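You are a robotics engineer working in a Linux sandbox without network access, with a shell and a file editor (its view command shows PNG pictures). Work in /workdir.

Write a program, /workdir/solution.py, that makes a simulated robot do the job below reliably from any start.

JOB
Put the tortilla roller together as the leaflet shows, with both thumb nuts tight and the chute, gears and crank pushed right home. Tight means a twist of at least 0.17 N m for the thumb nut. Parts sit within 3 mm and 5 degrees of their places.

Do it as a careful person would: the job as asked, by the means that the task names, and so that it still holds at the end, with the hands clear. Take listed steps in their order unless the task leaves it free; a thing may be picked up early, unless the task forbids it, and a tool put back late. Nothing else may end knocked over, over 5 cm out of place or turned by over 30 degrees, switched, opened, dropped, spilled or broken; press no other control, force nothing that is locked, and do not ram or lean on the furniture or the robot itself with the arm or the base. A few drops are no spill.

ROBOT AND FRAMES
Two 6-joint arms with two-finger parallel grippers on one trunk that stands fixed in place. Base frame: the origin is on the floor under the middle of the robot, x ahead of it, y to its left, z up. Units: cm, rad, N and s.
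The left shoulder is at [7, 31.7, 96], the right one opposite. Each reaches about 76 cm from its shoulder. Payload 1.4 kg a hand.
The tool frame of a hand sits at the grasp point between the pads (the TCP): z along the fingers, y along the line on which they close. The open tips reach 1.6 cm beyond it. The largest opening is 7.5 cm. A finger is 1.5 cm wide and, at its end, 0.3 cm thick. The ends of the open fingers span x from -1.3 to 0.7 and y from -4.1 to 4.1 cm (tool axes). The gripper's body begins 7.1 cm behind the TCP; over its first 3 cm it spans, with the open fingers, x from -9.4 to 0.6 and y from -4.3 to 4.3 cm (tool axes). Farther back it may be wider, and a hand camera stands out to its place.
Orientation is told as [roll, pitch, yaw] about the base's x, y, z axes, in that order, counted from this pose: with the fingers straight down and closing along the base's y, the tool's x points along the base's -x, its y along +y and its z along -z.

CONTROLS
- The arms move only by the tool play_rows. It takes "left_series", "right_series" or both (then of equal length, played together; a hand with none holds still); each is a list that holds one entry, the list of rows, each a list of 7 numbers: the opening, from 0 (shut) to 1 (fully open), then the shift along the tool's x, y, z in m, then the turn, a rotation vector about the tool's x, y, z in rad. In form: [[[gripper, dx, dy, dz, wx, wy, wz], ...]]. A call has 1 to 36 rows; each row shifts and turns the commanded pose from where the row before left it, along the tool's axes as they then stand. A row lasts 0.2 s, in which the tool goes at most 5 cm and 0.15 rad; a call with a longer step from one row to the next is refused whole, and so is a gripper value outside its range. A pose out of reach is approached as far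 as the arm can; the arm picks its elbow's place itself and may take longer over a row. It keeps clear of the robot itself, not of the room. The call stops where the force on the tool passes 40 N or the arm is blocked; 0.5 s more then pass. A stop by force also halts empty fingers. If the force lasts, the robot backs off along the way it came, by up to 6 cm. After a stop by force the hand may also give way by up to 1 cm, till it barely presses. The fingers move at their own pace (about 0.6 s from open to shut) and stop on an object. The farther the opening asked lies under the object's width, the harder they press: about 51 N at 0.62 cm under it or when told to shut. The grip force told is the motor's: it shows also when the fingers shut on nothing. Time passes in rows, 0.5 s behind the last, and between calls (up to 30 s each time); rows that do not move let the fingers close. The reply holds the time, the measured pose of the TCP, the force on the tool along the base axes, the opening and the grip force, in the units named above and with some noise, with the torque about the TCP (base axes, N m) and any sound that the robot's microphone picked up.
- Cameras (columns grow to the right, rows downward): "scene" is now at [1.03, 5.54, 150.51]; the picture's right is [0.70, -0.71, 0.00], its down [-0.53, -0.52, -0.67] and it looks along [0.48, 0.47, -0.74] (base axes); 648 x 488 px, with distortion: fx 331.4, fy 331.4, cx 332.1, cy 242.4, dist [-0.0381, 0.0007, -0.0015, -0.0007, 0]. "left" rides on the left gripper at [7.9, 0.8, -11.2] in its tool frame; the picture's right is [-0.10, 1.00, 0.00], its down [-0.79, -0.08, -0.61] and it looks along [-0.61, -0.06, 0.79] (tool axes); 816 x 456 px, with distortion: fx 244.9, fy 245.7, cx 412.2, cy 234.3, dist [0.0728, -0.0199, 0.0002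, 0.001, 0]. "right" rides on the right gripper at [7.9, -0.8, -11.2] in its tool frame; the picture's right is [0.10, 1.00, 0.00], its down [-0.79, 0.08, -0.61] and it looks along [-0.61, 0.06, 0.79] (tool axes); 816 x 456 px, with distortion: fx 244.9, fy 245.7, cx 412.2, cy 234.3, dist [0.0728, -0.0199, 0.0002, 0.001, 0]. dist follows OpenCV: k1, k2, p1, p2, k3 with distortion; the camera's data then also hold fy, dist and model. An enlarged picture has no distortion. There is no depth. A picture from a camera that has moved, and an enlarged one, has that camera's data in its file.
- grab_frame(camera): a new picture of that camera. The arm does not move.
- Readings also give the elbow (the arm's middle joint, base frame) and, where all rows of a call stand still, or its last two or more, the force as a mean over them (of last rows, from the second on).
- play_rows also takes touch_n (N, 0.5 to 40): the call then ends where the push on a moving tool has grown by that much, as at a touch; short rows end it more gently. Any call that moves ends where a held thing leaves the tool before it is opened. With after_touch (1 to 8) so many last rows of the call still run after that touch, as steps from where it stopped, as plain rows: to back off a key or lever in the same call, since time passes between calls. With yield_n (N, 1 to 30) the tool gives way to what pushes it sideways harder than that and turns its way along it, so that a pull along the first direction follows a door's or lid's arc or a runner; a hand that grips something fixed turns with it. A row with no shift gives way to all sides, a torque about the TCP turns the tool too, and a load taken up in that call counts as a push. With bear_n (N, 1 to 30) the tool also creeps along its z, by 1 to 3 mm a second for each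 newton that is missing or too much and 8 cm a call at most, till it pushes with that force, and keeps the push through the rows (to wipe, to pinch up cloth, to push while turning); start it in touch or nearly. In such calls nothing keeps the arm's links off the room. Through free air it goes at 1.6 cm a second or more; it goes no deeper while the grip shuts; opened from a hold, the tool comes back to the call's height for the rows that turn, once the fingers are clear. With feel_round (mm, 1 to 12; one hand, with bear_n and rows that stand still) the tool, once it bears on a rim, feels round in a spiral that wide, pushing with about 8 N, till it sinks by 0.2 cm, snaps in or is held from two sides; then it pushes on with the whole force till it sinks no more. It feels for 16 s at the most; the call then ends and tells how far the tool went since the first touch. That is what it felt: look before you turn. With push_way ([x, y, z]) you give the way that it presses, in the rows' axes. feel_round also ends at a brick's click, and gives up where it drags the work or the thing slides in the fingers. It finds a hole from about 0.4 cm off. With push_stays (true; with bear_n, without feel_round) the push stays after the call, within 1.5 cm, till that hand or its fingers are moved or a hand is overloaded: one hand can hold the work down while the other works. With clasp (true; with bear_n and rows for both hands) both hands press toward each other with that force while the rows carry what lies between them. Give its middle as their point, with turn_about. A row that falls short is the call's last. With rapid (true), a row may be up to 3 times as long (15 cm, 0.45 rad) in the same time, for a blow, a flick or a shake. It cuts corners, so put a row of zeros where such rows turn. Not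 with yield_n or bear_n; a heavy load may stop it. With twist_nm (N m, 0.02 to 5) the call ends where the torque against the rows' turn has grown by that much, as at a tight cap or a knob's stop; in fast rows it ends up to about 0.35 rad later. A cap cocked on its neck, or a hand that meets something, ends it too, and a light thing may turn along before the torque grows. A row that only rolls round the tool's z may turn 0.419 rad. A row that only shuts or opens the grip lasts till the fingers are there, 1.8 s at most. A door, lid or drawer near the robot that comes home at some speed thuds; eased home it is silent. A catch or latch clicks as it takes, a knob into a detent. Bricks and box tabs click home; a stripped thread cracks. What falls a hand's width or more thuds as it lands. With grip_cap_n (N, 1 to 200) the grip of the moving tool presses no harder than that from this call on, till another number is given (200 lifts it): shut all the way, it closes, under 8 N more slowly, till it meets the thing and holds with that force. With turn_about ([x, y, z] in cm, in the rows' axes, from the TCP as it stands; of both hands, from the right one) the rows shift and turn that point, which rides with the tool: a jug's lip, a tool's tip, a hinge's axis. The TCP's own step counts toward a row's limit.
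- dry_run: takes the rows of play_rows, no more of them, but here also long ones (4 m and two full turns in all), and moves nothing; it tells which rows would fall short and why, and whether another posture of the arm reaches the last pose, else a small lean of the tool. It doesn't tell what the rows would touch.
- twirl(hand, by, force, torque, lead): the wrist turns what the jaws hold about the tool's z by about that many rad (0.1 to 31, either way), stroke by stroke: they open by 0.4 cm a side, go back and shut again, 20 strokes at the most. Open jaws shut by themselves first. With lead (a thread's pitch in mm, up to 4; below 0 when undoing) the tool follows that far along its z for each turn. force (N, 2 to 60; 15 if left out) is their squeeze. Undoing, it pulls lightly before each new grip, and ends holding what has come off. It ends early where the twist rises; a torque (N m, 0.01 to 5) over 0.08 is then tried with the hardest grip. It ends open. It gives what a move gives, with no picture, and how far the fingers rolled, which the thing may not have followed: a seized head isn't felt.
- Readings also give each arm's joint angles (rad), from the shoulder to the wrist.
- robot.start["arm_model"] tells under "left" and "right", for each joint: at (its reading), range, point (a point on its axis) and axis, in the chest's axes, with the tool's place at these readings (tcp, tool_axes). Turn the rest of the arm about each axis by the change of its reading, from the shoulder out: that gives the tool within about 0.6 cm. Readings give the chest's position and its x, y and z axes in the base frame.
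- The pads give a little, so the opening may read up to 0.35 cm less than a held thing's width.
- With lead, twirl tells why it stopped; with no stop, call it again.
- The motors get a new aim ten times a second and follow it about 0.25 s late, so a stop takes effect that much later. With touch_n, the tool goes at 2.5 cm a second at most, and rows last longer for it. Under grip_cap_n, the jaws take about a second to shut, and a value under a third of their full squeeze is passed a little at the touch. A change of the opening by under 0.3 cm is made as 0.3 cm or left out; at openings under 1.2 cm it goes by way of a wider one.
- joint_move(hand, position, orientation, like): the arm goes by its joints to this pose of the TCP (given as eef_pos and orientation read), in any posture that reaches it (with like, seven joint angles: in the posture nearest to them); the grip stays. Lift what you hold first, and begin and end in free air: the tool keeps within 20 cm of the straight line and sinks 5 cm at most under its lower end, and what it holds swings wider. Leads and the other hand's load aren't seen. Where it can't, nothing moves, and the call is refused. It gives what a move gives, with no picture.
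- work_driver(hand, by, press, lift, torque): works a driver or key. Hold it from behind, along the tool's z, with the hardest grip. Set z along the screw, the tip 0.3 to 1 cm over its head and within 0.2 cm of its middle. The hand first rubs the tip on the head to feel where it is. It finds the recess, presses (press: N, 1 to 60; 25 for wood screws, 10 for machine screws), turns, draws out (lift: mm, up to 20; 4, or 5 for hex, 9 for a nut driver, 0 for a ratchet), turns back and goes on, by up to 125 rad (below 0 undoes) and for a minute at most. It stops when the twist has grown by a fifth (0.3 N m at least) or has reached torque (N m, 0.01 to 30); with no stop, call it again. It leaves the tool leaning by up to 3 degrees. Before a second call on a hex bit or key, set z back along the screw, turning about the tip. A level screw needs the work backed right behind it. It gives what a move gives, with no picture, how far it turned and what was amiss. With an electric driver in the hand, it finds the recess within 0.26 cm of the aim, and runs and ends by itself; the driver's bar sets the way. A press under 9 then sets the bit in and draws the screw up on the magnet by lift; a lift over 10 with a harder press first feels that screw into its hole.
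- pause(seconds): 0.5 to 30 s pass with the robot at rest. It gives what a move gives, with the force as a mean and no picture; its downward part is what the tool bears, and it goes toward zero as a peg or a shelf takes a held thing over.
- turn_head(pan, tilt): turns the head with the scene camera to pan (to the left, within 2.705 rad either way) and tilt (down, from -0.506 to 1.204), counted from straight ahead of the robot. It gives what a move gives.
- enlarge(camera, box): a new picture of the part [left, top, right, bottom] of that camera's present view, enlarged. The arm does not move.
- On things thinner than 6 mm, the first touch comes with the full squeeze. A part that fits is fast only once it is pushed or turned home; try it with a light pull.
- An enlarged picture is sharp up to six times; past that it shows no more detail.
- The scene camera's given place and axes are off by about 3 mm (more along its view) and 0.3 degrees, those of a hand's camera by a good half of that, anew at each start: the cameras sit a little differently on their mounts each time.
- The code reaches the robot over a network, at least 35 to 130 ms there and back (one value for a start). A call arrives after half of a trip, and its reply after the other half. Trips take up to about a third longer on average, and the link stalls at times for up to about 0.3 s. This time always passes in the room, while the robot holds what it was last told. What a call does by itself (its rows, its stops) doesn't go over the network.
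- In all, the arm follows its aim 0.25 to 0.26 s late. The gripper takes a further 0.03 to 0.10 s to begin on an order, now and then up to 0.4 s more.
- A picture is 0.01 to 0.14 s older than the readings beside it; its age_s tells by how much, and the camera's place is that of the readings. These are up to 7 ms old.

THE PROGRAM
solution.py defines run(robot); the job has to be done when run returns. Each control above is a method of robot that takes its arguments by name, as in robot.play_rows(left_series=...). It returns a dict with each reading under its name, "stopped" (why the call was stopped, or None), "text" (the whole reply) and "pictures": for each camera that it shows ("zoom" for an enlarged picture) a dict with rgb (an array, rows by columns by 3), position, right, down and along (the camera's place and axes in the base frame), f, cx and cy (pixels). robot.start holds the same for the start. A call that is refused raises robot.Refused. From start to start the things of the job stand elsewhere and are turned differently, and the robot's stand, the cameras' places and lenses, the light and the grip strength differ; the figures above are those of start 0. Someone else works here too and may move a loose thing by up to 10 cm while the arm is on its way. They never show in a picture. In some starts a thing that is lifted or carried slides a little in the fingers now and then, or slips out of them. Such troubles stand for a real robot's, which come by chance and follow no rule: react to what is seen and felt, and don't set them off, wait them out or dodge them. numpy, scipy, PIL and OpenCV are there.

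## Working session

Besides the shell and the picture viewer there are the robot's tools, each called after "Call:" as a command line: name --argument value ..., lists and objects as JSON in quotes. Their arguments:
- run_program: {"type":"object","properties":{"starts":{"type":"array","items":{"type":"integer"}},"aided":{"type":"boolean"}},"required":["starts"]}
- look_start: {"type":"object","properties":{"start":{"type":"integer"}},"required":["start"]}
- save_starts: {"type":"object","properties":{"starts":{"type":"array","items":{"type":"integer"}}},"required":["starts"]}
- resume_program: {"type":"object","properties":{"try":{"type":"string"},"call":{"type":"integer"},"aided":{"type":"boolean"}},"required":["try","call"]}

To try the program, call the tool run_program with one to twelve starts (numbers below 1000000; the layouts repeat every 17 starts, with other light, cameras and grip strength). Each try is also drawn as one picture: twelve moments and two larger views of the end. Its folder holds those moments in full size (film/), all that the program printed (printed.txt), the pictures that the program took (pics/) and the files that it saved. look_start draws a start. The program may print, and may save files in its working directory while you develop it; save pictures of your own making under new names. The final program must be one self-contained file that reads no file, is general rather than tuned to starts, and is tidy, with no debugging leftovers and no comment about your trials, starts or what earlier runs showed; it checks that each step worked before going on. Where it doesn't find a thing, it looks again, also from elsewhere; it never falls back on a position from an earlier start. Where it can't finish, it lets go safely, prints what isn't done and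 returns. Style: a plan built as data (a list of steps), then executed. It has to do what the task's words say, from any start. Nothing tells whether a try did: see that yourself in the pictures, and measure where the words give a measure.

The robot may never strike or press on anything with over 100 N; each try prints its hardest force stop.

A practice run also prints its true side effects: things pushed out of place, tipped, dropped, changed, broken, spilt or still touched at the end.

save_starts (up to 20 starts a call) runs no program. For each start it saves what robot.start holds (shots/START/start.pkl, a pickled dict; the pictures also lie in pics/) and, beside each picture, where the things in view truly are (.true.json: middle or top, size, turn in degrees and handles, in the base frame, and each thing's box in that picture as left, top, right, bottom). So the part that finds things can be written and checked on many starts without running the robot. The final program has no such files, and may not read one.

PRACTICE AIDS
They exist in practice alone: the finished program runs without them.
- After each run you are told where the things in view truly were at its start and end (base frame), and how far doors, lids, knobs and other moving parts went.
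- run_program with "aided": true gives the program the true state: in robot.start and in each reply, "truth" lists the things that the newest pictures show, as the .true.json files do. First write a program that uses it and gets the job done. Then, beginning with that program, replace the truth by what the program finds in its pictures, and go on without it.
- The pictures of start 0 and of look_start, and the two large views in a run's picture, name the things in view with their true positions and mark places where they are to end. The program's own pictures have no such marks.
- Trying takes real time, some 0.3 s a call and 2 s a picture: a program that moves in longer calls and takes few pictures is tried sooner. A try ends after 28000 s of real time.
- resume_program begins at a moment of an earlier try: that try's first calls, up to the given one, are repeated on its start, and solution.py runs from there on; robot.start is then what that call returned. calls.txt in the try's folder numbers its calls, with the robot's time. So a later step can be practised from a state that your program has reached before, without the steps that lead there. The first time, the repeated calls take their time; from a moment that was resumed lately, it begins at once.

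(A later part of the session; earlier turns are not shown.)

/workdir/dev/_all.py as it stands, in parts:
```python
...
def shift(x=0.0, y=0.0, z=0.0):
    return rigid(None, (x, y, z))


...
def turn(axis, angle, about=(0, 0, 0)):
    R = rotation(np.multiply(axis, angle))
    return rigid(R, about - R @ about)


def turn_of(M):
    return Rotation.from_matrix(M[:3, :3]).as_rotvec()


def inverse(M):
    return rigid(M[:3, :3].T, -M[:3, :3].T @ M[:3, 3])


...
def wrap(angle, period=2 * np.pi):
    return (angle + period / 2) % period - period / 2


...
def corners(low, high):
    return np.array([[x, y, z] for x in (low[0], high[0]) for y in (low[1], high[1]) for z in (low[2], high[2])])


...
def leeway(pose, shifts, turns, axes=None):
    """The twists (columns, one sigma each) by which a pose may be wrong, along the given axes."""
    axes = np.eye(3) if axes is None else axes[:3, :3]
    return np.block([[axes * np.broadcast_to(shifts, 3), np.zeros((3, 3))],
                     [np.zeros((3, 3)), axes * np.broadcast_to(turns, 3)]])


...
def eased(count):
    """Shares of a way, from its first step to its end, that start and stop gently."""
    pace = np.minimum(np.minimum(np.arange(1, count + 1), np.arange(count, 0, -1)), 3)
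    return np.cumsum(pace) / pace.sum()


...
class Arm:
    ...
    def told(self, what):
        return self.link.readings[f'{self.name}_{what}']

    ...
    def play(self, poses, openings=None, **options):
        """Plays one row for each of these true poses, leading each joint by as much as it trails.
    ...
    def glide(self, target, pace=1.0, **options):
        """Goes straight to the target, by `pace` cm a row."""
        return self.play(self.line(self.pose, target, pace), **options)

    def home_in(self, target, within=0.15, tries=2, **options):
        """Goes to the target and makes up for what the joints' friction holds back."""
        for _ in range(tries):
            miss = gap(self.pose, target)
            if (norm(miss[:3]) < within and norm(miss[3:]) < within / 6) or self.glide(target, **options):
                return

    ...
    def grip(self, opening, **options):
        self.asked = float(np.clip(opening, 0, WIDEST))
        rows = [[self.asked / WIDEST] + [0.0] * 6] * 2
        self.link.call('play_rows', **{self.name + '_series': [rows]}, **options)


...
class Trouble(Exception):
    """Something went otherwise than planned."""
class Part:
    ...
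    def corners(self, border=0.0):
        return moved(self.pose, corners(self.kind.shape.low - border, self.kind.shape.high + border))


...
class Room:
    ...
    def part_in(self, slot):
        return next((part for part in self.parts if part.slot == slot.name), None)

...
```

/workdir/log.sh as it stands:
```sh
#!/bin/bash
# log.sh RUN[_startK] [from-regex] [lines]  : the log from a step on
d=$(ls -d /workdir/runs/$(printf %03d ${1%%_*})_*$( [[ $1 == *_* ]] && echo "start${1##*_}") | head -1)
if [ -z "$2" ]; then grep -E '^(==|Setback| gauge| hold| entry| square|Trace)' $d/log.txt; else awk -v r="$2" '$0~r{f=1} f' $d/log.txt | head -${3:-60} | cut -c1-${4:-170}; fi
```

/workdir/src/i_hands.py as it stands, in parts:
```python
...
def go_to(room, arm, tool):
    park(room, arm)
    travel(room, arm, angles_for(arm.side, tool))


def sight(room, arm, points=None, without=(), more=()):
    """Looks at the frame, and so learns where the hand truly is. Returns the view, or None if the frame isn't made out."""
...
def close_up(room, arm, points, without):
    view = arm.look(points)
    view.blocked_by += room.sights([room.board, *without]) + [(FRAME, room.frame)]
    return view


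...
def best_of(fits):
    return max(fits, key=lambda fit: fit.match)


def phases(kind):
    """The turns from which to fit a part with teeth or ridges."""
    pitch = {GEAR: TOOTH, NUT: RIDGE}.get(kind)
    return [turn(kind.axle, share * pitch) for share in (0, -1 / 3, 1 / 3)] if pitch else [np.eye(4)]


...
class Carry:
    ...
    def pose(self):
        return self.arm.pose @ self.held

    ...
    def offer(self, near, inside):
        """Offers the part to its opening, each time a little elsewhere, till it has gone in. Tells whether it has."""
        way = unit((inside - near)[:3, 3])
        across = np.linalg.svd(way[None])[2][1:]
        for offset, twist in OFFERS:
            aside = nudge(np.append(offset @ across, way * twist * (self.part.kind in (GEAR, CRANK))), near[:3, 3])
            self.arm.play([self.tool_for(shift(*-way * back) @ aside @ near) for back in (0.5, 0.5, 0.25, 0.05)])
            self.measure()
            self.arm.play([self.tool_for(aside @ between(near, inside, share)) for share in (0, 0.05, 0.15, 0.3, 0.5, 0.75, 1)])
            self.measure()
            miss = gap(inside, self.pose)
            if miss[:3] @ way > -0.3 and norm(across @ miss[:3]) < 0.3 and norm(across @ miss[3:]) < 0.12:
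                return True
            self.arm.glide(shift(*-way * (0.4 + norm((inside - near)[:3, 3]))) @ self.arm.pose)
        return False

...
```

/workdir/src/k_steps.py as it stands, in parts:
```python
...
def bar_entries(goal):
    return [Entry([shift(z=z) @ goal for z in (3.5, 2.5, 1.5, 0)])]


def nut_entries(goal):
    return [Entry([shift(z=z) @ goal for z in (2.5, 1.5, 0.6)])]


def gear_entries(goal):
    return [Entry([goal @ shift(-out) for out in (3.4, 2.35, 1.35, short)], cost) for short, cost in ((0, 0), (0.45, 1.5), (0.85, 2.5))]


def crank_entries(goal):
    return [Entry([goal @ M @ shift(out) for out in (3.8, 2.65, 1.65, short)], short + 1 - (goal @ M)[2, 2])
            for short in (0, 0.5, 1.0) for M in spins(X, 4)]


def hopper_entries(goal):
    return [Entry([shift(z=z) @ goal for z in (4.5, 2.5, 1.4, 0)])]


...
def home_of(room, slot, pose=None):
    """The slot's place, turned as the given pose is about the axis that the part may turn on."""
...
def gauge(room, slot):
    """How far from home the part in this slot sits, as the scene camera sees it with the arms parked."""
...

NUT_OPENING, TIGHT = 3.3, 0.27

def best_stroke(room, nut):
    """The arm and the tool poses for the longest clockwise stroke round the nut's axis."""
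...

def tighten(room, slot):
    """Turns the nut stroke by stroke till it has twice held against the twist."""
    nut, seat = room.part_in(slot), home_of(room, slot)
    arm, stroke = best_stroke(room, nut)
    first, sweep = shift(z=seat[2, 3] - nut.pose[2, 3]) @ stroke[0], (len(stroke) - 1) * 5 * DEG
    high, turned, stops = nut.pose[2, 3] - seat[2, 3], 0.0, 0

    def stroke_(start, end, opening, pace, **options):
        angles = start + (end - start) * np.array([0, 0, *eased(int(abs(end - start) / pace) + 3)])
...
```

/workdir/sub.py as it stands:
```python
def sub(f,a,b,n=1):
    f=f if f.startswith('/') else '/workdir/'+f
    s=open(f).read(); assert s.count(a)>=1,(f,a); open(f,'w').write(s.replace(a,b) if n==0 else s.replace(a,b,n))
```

View /workdir/pics/v.png

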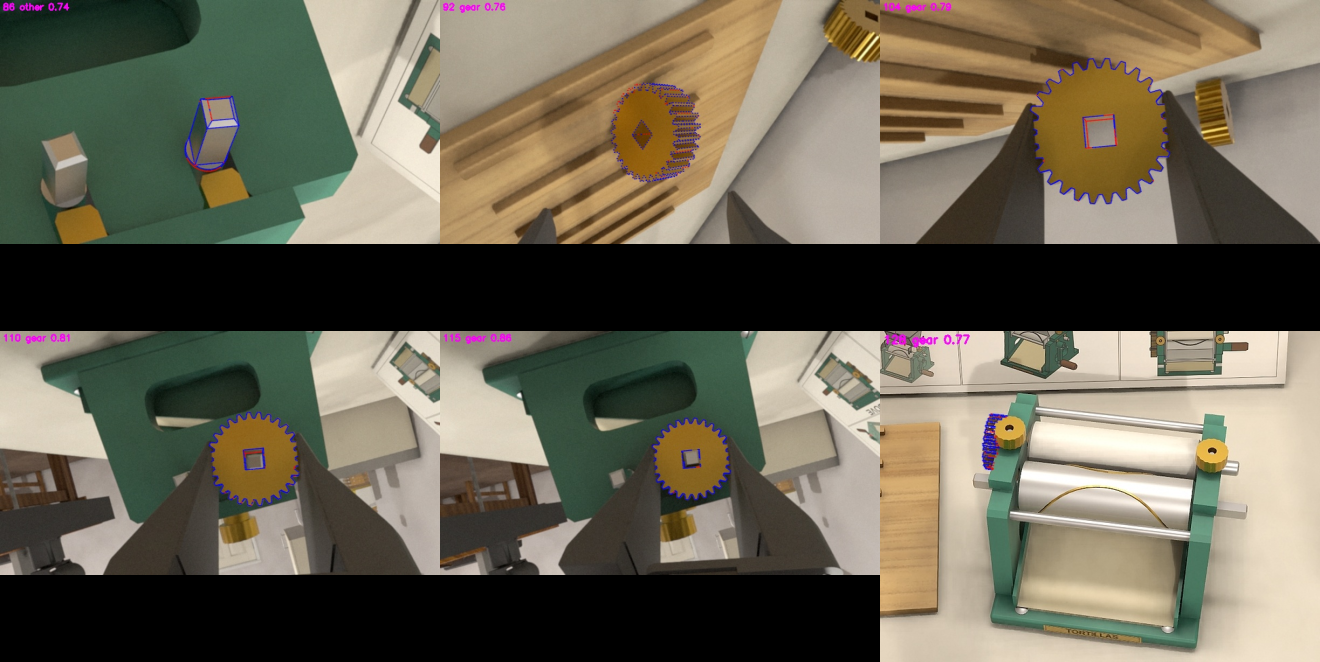

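```bash
cd /workdir; cat > /tmp/e.py <<'E'
from sub import sub
s=open('src/k_steps.py').read()
a=s.index('def tighten(')
s=s[:a]+'''def nut_height(room, arm, nut, seat):
    sight(room, arm)
    view = close_up(room, arm, nut.corners(1.0), [nut])
    doubt = leeway(seat, (0.05, 0.05, 0.2), (0.01, 0.01, 0.06))
    fit = best_of(Fit(NUT.shape, nut.pose @ phase, [view], doubt) for phase in phases(NUT))
    if fit.match < 0.45:
        nut.slot, nut.tumbled = None, True
        raise Trouble('the nut is not on its stud')
    return np.clip(fit.pose[2, 3] - seat[2, 3], 0, 1)


def tighten(room, slot):
    """Runs the nut down stroke by stroke; where it resists, twists it on little by little and measures the torque."""
    nut, seat = room.part_in(slot), home_of(room, slot)
    arm, tools = best_stroke(room, nut)
    first, sweep = shift(z=seat[2, 3] - nut.pose[2, 3]) @ tools[0], (len(tools) - 1) * 5 * DEG
    high, resists, tight = nut.pose[2, 3] - seat[2, 3], False, False

    def tool_at(angle):
        return turn(Z, -angle, seat[:3, 3]) @ shift(z=high) @ first

    def twist():
        return arm.told('wrist_torque')[2] + np.cross((arm.pose - seat)[:3, 3] / 100, arm.force)[2]

    def stroke(start, end, opening, pace, **options):
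        angles = start + (end - start) * np.array([0, 0, *eased(int(abs(end - start) / pace) + 3)])
        return arm.play([tool_at(angle) for angle in angles], [opening] * len(angles), rapid=True, **options)

    arm.asked = NUT_OPENING
    go_to(room, arm, shift(z=2.5) @ tool_at(0))
    for count in range(int(12 * 2 * np.pi / sweep)):
        if count % 5 == 0:
            high = nut_height(room, arm, nut, seat)
        arm.home_in(tool_at(0), 0.3)
        before = arm.pose
        if resists:
            arm.grip(0)
            for _ in range(min(int(sweep / 0.06), 9)):
                arm.play([turn(Z, -0.06, seat[:3, 3]) @ arm.pose])
                if tight := twist() > TIGHT:
                    break
            resists = twist() > TIGHT / 2
        else:
            resists = stroke(0, sweep, 0, 0.16 if high < 0.12 else 0.28, twist_nm=0.7 * TIGHT) or twist() > 0.7 * TIGHT
        if tight or abs(arm.opening - 2.25) > 0.4:
            break
        turned = np.clip(wrap(-turn_of(arm.pose @ inverse(before))[2] - sweep / 2) + sweep / 2, 0, sweep)
        high = max(high - 0.1 * turned / (2 * np.pi), 0)
        nut.pose = shift(z=high) @ seat
        stroke(turned, 0, NUT_OPENING, 0.33)
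    arm.grip(NUT_OPENING)
    arm.glide(shift(z=2.5) @ arm.pose, 0.6)
    if gauge(room, slot) > 0.25 or not tight:
        raise Trouble('the nut is not tight')
'''
open('src/k_steps.py','w').write(s)
sub('src/k_steps.py',"NUT_OPENING, TIGHT = 3.3, 0.27","NUT_OPENING, TIGHT = 3.4, 0.42")
sub('src/k_steps.py',"for z in (2.5, 1.5, 0.6)])]","for z in (2.5, 1.5, 0.65)])]")
sub('src/k_steps.py',"for z in (3.5, 2.5, 1.5, 0)])]","for z in (3.5, 2.5, 1.6, 0)])]")
sub('src/k_steps.py',"for out in (3.4, 2.35, 1.35, short)]","for out in (3.4, 2.3, 1.4, short)]")
sub('src/k_steps.py',"for out in (3.8, 2.65, 1.65, short)]","for out in (3.8, 2.6, 1.7, short)]")
sub('src/k_steps.py',"(4.5, 2.5, 1.4, 0)","(4.5, 2.4, 1.5, 0)")
sub('src/i_hands.py',"if miss[:3] @ way > -0.3 and","if miss[:3] @ way > -0.33 and")
E
python /tmp/e.py; echo '{"setbacks":1,"verb":0,"exec":"for s in lib.PLAN:\n if s.slot and (p:=room.part_in(s.slot)): p.pose=home_of(room,s.slot,p.pose)"}' > dev/opt.json
```

```text
(no output)
```

Call:
resume_program --try "033_start4" --call 535 --aided false

```text
start 4: the program ran to its end; ended at 922 s after 42 calls; force stops 3, the hardest at 42 N; side effects: none; picture: runs/034_start4/film.png
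truly, at the start (base frame, cm): tortilla chute middle [57.0, -10.9, 76.9], turned -78.0 degrees; plain roller middle [60.1, 36.4, 76.8], turned -77.0 degrees; forming roller middle [53.2, 34.3, 76.8], turned -77.0 degrees; bearing bar middle [35.6, 17.8, 75.0], turned -171.0 degrees; bearing bar middle [37.9, -11.1, 75.0], turned 47.0 degrees; roller gear middle [44.2, 52.5, 76.1], turned -1.0 degrees; roller gear middle [45.5, 34.9, 76.8], turned 70.0 degrees; roller crank middle [40.3, -20.3, 75.1], turned -81.0 degrees; dough hopper middle [62.4, -29.6, 77.9], turned 179.0 degrees; thumb nut middle [37.2, 6.4, 74.8], turned -78.0 degrees; thumb nut middle [38.1, 2.0, 74.8], turned -18.0 degrees; drying board middle [52.9, 34.5, 74.7], turned -77.0 degrees
truly, at the end (base frame, cm): tortilla chute middle [53.3, 7.9, 78.1], turned -90.0 degrees; plain roller middle [56.6, 8.2, 83.5], turned -90.0 degrees; forming roller middle [52.4, 7.8, 83.5], turned -90.0 degrees; bearing bar middle [54.5, 15.8, 85.2], turned -92.0 degrees; bearing bar middle [54.5, 0.2, 85.2], turned 89.0 degrees; roller gear middle [45.5, 52.5, 76.0], turned -13.0 degrees; roller gear middle [56.5, 17.4, 83.4], turned -91.0 degrees; roller crank middle [40.3, -20.3, 75.1], turned -81.0 degrees; dough hopper middle [62.4, -29.6, 77.9], turned 179.0 degrees; thumb nut middle [54.5, 15.8, 87.0], turned -140.0 degrees; thumb nut middle [54.5, 0.2, 87.0], turned -72.0 degrees
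time 858.5 /workdir/runs/033_start4/snap_858.3.pkl
resumed from /workdir/runs/033_start4/snap_858.3.pkl
Setback at "put a gear on the forming roller": the gear is not between the fingers.
Setback at "put a gear on the forming roller": the gear is not between the fingers.
== end (call 572, t=915, real 313)
undone 5
```

```bash
cd /workdir; ./log.sh 34 'put a gear' 290 130 | grep -v 'fit#'
```

```text
== put a gear on the forming roller (call 535, t=858, real 259)
 square -4.6
 hold gear left cost=2.4 w=4.0 p=[-44.5 -11.6   3.2] z=[-0.26  0.65 -0.71] y=[-0.93  0.02  0.36]
 hold gear left cost=3.3 w=4.0 p=[-44.8 -11.7   3.2] z=[-0.26  0.64 -0.72] y=[-0.93  0.02  0.36]
   call546 left {} p=[41.97, 51.84, 76.57] f=[-2.0, -3.8, 7.2] tq=[0.29, 0.15, 0.19] o=5.11 g=0.1 stopped in row 2 (left hand): th
   NOTE 546 ['stops so far: 1, the hardest at 42 N']
   NOTE 547 ['stops so far: 1, the hardest at 42 N']
  grip 0.0
   NOTE 548 ['stops so far: 1, the hardest at 42 N']
Setback at "put a gear on the forming roller": the gear is not between the fingers.
== put a gear on the forming roller AFTER SETBACK (call 548, t=878, real 276)
  let go [-44.05 -11.41   3.14] [-45.5  42.2 -83.9]
   NOTE 549 ['stops so far: 1, the hardest at 42 N']
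   NOTE 550 ['stops so far: 1, the hardest at 42 N']
   NOTE 551 ['stops so far: 1, the hardest at 42 N']
   NOTE 552 ['stops so far: 1, the hardest at 42 N']
   NOTE 560 ['stops so far: 1, the hardest at 42 N']
 square -4.5
   NOTE 563 ['stops so far: 1, the hardest at 42 N']
 hold gear left cost=2.6 w=4.0 p=[-44.9 -11.2   3.2] z=[-0.22  0.67 -0.7 ] y=[-0.91  0.12  0.4 ]
   NOTE 565 ['stops so far: 1, the hardest at 42 N']
 hold gear left cost=2.9 w=4.0 p=[-45.1 -11.3   3.2] z=[-0.22  0.67 -0.71] y=[-0.91  0.12  0.4 ]
   NOTE 567 ['stops so far: 1, the hardest at 42 N']
   call569 left {} p=[41.96, 51.52, 77.9] f=[-0.6, -3.2, 2.6] tq=[0.13, 0.07, 0.08] o=5.17 g=0.2 stopped in row 3 (left hand): the
   NOTE 569 ['stops so far: 2, the hardest at 42 N']
   call570 left {} p=[42.79, 51.45, 76.58] f=[-2.0, -4.2, 6.6] tq=[0.33, 0.11, 0.22] o=5.06 g=0.1 stopped in row 5 (left hand): th
   NOTE 570 ['stops so far: 3, the hardest at 42 N']
   NOTE 571 ['stops so far: 3, the hardest at 42 N']
  grip 0.0
   NOTE 572 ['stops so far: 3, the hardest at 42 N']
Setback at "put a gear on the forming roller": the gear is not between the fingers.
== end (call 572, t=915, real 313)
  let go [-43.56 -10.8    3.3 ] [-32.   34.5 -94.3]
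   NOTE 573 ['stops so far: 3, the hardest at 42 N']
   NOTE 574 ['stops so far: 3, the hardest at 42 N']
   NOTE 575 ['stops so far: 3, the hardest at 42 N']
{'play_rows': 32, 'n_play_rows': 23, 'enlarge': 15, 'n_enlarge': 18, 'grab_frame': 1, 'n_grab_frame': 1} cpu 13
```

```bash
cd /workdir && wc -l src/*.py && cat dev/opt.json && cat mk.sh log.sh fits.sh && cat dev/full.py && cat dev/run.py
```

```text
    81 src/a_geometry.py
   173 src/b_shape.py
   216 src/c_models.py
   230 src/d_vision.py
   289 src/e_arm.py
   124 src/f_room.py
   181 src/g_plan.py
   322 src/i_hands.py
   226 src/j_find.py
   326 src/k_steps.py
   101 src/z_main.py
  2269 total
{"setbacks":1,"verb":0,"exec":"for s in lib.PLAN:\n if s.slot and (p:=room.part_in(s.slot)): p.pose=home_of(room,s.slot,p.pose)"}
#!/bin/bash
# make a stub solution.py that runs dev/$1.py
cat > /workdir/solution.py <<F
import sys
sys.dont_write_bytecode=True
sys.path.insert(0,'/workdir/dev')
from $1 import run
F
#!/bin/bash
# log.sh RUN[_startK] [from-regex] [lines]  : the log from a step on
d=$(ls -d /workdir/runs/$(printf %03d ${1%%_*})_*$( [[ $1 == *_* ]] && echo "start${1##*_}") | head -1)
if [ -z "$2" ]; then grep -E '^(==|Setback| gauge| hold| entry| square|Trace)' $d/log.txt; else awk -v r="$2" '$0~r{f=1} f' $d/log.txt | head -${3:-60} | cut -c1-${4:-170}; fi
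#!/bin/bash
# fits.sh RUN cols width idx...
d=$(ls -d /workdir/runs/$(printf %03d $1)_*); c=$2; w=$3; shift 3; f=""
for i in "$@"; do if [[ $i =~ ^[0-9]+$ ]]; then f="$f $d/fits/$(printf %03d $i).jpg"; else f="$f $d/$i"; fi; done
python /workdir/tile.py /workdir/pics/v.png $c $w $f
"""the whole plan with logs and snapshots"""
from run import *
import json
OPT=json.load(open('/workdir/dev/opt.json'))
_print=print
def P(*a): _print(*a,flush=True)
def snapshot(room,tag):
    link=room.link; robot=link.robot; link.robot=None; room.calls=CALLS[0]
    pics=link.readings.pop('pictures',None)
    for o in (*room.arms,room.head):
        o.lens.slopes,o.lens.paints={}, {}
    View.__getstate__=_viewstate
    pickle.dump(room,open(f"snap_{link.readings['time']:.1f}.pkl",'wb')); link.robot=robot; del View.__getstate__
    P(f"== {tag} (call {CALLS[0]}, t={link.readings['time']:.0f}, real {time.time()-T0:.0f})")
def _red(self): return (_kind,(self.name,))
def _kind(name): return next(k for k in vars(lib).values() if isinstance(k,Kind) and k.name==name)
Kind.__reduce__=_red
def _viewstate(self):
    d=dict(self.__dict__); d.update(smooth=None,tones=None,rgb=None,slopes={},paints={},blocked_by=[]); return d
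def wrap_fn(owner,name,after=None,before=None):
    f=getattr(owner,name)
    def g(*a,**k):
        if before: before(*a,**k)
        r=f(*a,**k)
        if after: after(r,*a,**k)
        return r
    setattr(owner,name,g)
ROOM=[None]
def R(M): return rel(ROOM[0],M)
wrap_fn(lib,'attempt',before=lambda room,step,failed: snapshot(room,step.title+(' AFTER SETBACK' if failed else '')))
wrap_fn(lib,'gauge',after=lambda r,room,slot: P(f' gauge {slot.name} {r:.2f}'))
wrap_fn(lib,'read_square',after=lambda r,*a: P(f' square {wrap(r,np.pi/2)/DEG:.1f}'))
wrap_fn(lib,'end_match',after=lambda r,*a: P(f'   ends {r:.2f}'))
wrap_fn(lib,'look_for',after=lambda r,room,view,kinds,l: cv2.imwrite(f'map{CALLS[0]}.jpg',draw(view.unbounded(),room.sights(),most=500)) if kinds[0] is NUT else 0)
wrap_fn(lib,'survey',after=lambda r,room: 0)
def _hold(h,pl,arms,near=None):
    if h is None: P(' hold NONE'); return
    T=inverse(pl.room.frame)@pl.part.pose@h.same@h.grip; P(f' hold {pl.kind.name} {h.arm.name} cost={h.cost:.1f} w={h.width:.1f} p={T[:3,3].round(1)} z={T[:3,2].round(2)} y={T[:3,1].round(2)}')
wrap_fn(Planner,'hold',after=_hold)
def _entry(e,pl,c,rest_first=False):
    if e is None: P(' entry NONE'); return
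    T=inverse(pl.room.frame)@c.tool_for(e.poses[-1]); P(f' entry final={e.final} cost={e.cost:.1f} p={T[:3,3].round(1)} z={T[:3,2].round(2)} y={T[:3,1].round(2)}')
wrap_fn(Planner,'entry',after=_entry)
wrap_fn(Carry,'measure',after=lambda r,c: P(f'  at {R(c.pose)}',r))
wrap_fn(Carry,'lead',after=lambda r,c,*a: P(f'  led {R(c.pose)} f={c.arm.force}'))
wrap_fn(Carry,'press',after=lambda r,c,*a,**k: P(f'  pressed {R(c.pose)} f={c.arm.force}'))
wrap_fn(Carry,'let_go',before=lambda c: P(f'  let go {R(c.pose)}'))
wrap_fn(Arm,'grip',after=lambda r,a,o,**k: P(f'  grip {a.opening}') if o==0 else 0)
T0=time.time()
def run(robot):
    VERB[0]=OPT.get('verb',0)
    if robot.start['time']>0.5:
        k=os.path.basename(os.getcwd()).split('_')[1]
        f=min(sorted(glob.glob(f"/workdir/runs/*_{k}/snap_*.pkl"))[::-1],key=lambda f:abs(float(f.split('_')[-1][:-4])-robot.start['time']))
        room=pickle.load(open(f,'rb')); P('time',robot.start['time'],f)
        room.link.robot=robot; room.link.readings.update(robot.start); CALLS[0]=room.calls; P('resumed from',f)
    else: room=Room(Link(robot))
    ROOM[0]=room
    if OPT.get('exec'): exec(OPT['exec'])
    if 'until' in OPT: del lib.PLAN[OPT['until']:]
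    lib.MOST_SETBACKS=OPT.get('setbacks',4)
    out=sys.stdout; sys.stdout=open('log.txt','w')
    try:
        lib.work(room,robot.Refused); snapshot(room,'end'); free_the_hands(room)
        photo(room,moved(room.frame,FRAME_BOX*1.5),'end')
    except Exception: traceback.print_exc(file=sys.stdout)
    P({k:round(v) for k,v in SPENT.items()},'cpu',round(time.process_time()))
    pickle.dump(TIMES,open('times.pkl','wb'))
    sys.stdout.close(); sys.stdout=out
    L=open('log.txt').read().split('\n')
    print(*[l[:200] for l in L if l.startswith(('Setback','Traceback')) or 'rror' in l],[l for l in L if l.startswith('==')][-1],f'undone {sum(not is_done(room,s) for s in lib.PLAN)}',sep='\n')
"""dev harness: the real sources + logging"""
from lib import *
import lib, os, traceback
LOG=[]; N=[0]
_fit=Fit.__init__
def fit_logged(self,shape,guess,views,doubt,*a,**k):
    t=time.process_time(); _fit(self,shape,guess,views,doubt,*a,**k); t=time.process_time()-t
    if k.get('most',700)<300: return
    name=next((x.name.split()[0] for x in vars(lib).values() if isinstance(x,Kind) and x.shape is shape),'frame' if shape is FRAME else 'other')
    tw=doubt@self.state; N[0]+=1
    print(f'   fit#{N[0]} {name} m={self.match:.2f} w={self.weakest:.2f} n={self.count} d={tw[:3].round(2)} {(tw[3:]/DEG).round(1)} {t:.1f}s')
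    os.makedirs('fits',exist_ok=True); cv2.imwrite(f'fits/{N[0]:03d}.jpg',draw(views[0],[(shape,self.pose)],txt=f'{N[0]} {name} {self.match:.2f}',most=900))
Fit.__init__=fit_logged
_learn=Arm.learn
def learn_logged(self,pose,spread,pivot):
    LOG.append(dict(arm=self.name,reading=self.reading,pose=pose,spread=spread,pivot=pivot,before=self.pose,opening=self.opening,t=self.link.readings['time'])); _learn(self,pose,spread,pivot)
Arm.learn=learn_logged
TIMES=[]; SPENT=collections.Counter(); _call=Link.call; VERB=[0]; CALLS=[0]
def call_logged(self,control,**a):
    t=time.time(); t0=self.readings['time']; r=_call(self,control,**a); CALLS[0]+=1; SPENT[control]+=time.time()-t; SPENT['n_'+control]+=1; TIMES.append((control,time.time()-t,self.readings['time']-t0,list(r.get('pictures',{})),list(a)))
    if control not in('enlarge','grab_frame') and (VERB[0] or r['stopped']):
        h='right' if 'right_series' in a or a.get('hand')=='right' else 'left'
        print(f"   call{CALLS[0]} {h} {({k:v for k,v in a.items() if 'series' not in k and k!='push_way'})} p={r[h+'_eef_pos']} f={r[h+'_wrist_force']} tq={r[h+'_wrist_torque']} o={r[h+'_opening']} g={r[h+'_gripper_force']} {(r['stopped'] or '')[:(70 if 'feel_round' not in a else 400)]}",'')
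    odd=[l for l in r['text'].split('\n') if not l.startswith(('time','left joints','right joints','left_','right_','chest','head','stopped'))] if control not in('enlarge','grab_frame','turn_head') else []
    if odd: print('   NOTE',CALLS[0],odd)
    return r
Link.call=call_logged
KINDS={'tortilla chute':CHUTE,'plain roller':PLAIN,'forming roller':FORMING,'bearing bar':BAR,'roller gear':GEAR,'roller crank':CRANK,'dough hopper':HOPPER,'thumb nut':NUT}
def true_pose(t):
    k=KINDS[t['name']]; R=turn(Z,t['yaw']*DEG)@turn(X,(90 if k is CRANK else -t['tilt'])*DEG)
    return shift(*t['centre'])@R@shift(*-k.middle)
def rel(room,M):
    A=inverse(room.frame)@M; return f'{A[:3,3].round(2)} {(turn_of(A)/DEG).round(1)}'
def snap(room,name='state'):
    """so that resume_program can go on from here"""
    link=room.link; robot=link.robot; link.robot=None; pickle.dump(room,open(f'{name}.pkl','wb')); link.robot=robot; print(f'== snap {name} after call {CALLS[0]}')
def unsnap(robot,run,name):
    room=pickle.load(open(glob.glob(f'/workdir/runs/{int(run):03d}_*/{name}.pkl')[0],'rb')); room.link.robot=robot; room.link.readings.update(robot.start)
    for a in room.arms: a.ways=getattr(a,'ways',np.zeros(6))
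    for p in room.parts: p.kind=next(k for k in KINDS.values() if k.name==p.kind.name)
    return room
def photo(room,pts,name,least=.17):
    lens=View(room.link.call('grab_frame',camera='scene')['pictures']['scene'])
    p=room.link.call('enlarge',camera='scene',box=zoom_box(lens,pts,least))['pictures']['zoom']; cv2.imwrite(name+'.png',p['rgb'][:,:,::-1]); return View(p)
def guarded(f):
    def run(robot):
        try: f(robot)
        except Exception: traceback.print_exc(file=sys.stdout)
        pickle.dump(LOG,open('learn.pkl','wb'))
    return run
import core0,json
def setup(robot,k=1,F=(54.87,7.56,-89.9)):
    room=Room(Link(robot)); room.frame=shift(*F[:2],74)@turn(Z,F[2]*DEG)
    room.parts=[Part(KINDS[t['name']],true_pose(t)) for t in json.load(open(f'/workdir/shots/{k}/pics/000_scene.true.json'))['things'] if t['name'] in KINDS]
    room.home={a.name:angles_for(a.side,core0.tool([24,30*a.side,101])) for a in room.arms}
    for a in room.arms: travel(room,a,room.home[a.name])
    room.head.face(room.frame[:3,3])
    v=room.scene(moved(room.frame,corners((-10,-10,0),(10,10,14)))); f=Fit(FRAME,room.frame,[v],leeway(room.frame,.4,.006)); room.head.correct(room.frame@inverse(f.pose))
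    for a in room.arms:
        print(calibrate(room,a),a.errors[:14]); travel(room,a,room.home[a.name])
    snap(room,'cal'); return room
def chooser(room,part,entries):
    def choose(arms,near):
        def costs(a):
            c=pick_costs(room,a,part,part.pose)
            if near is not None: c+=8*np.linalg.norm((part.pose@part.kind.grips)[:,:3,:3]-near[:3,:3],axis=(1,2))
            return c
        t=time.process_time(); h=cheapest(best_hold(room,a,part,costs(a),entries) for a in arms)
        T=inverse(room.frame)@h.entry.poses[-1]@h.grip; print(f'hold {h.arm.name} cost={h.cost:.2f} z={T[:3,2].round(2)} y={T[:3,1].round(2)} p={T[:3,3].round(2)} pickz={(part.pose@h.grip)[:3,2].round(2)} {h.entry.notes} {time.process_time()-t:.1f}s'); return h
    return choose
def truth(room,name,near=None):
    """true middle (base frame) of a thing in the newest pictures"""
    ts=[t for t in room.link.readings.get('truth',[]) if t['name']==name]
    return [(t['centre'],t['yaw'],t['tilt']) for t in ts]
def layout(k):
    """an offline room with the true places of layout k"""
    class R: start=pickle.load(open(f'/workdir/shots/{k}/start.pkl','rb'))
    room=Room(Link(R)); room.frame=pickle.load(open('/workdir/dev/frames.pkl','rb'))[k].copy(); room.frame[2,3]=74
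    things={}
    for f in glob.glob(f'/workdir/shots/{k}/pics/*.true.json'):
        for t in json.load(open(f))['things']: things[t['name'],tuple(t['centre'])]=t
    room.things=list(things.values()); order=list(KINDS)
    room.parts=[Part(KINDS[t['name']],true_pose(t)) for t in sorted((t for t in room.things if t['name'] in KINDS),key=lambda t:order.index(t['name']))]
    for a in room.arms:
        room.link.readings[a.name+'_eef_pos']=[24,30*a.side,108]; room.link.readings[a.name+'_orientation']=[0,0,0]
    return room
def resight(room,a): 
    return sight(room,a)
def survey_data(k):
    room,v,tr=pickle.load(open(glob.glob(f'/workdir/runs/02[23]_start{k}/log.pkl')[0],'rb'))
    w=View({'rgb':v.rgb,'f':v.focal[0],'cx':v.centre[0],'cy':v.centre[1]},v.pose); w.balls=v.balls
    room.truth=layout(k); return room,w
def surveyed(k):
    """offline room with the parts at their true places, plus the board and leaflet as found"""
    f=f'/workdir/dev/cache/{k}.pkl'; os.makedirs('/workdir/dev/cache',exist_ok=True); room=layout(k)
    if not os.path.exists(f):
        r,v=survey_data(k); room.parts,keep=[],room.parts; room.frame,F=r.frame,room.frame
        L=sightings(room,v,LEAFLET,LEAFLET.rests)[0][1].pose; B=sightings(room,v,BOARD,BOARD.rests)[0][1].pose; room.parts=keep; room.frame=F
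        if k==0: B=shift(15.1,55.9,74)@turn(Z,-50*DEG)
        pickle.dump((L,B),open(f,'wb'))
    room.leaflet.pose,room.board.pose=pickle.load(open(f,'rb')); room.parts+=[room.leaflet,room.board]
    for p in room.parts:
        if p.kind is GEAR and p.pose[2,3]<75: p.pose=p.pose@turn(Y,np.pi/2)
        if p.kind in(PLAIN,FORMING): p.pose=shift(*p.pose[:3,3])@turn(Z,heading(p.pose))
    return room
```

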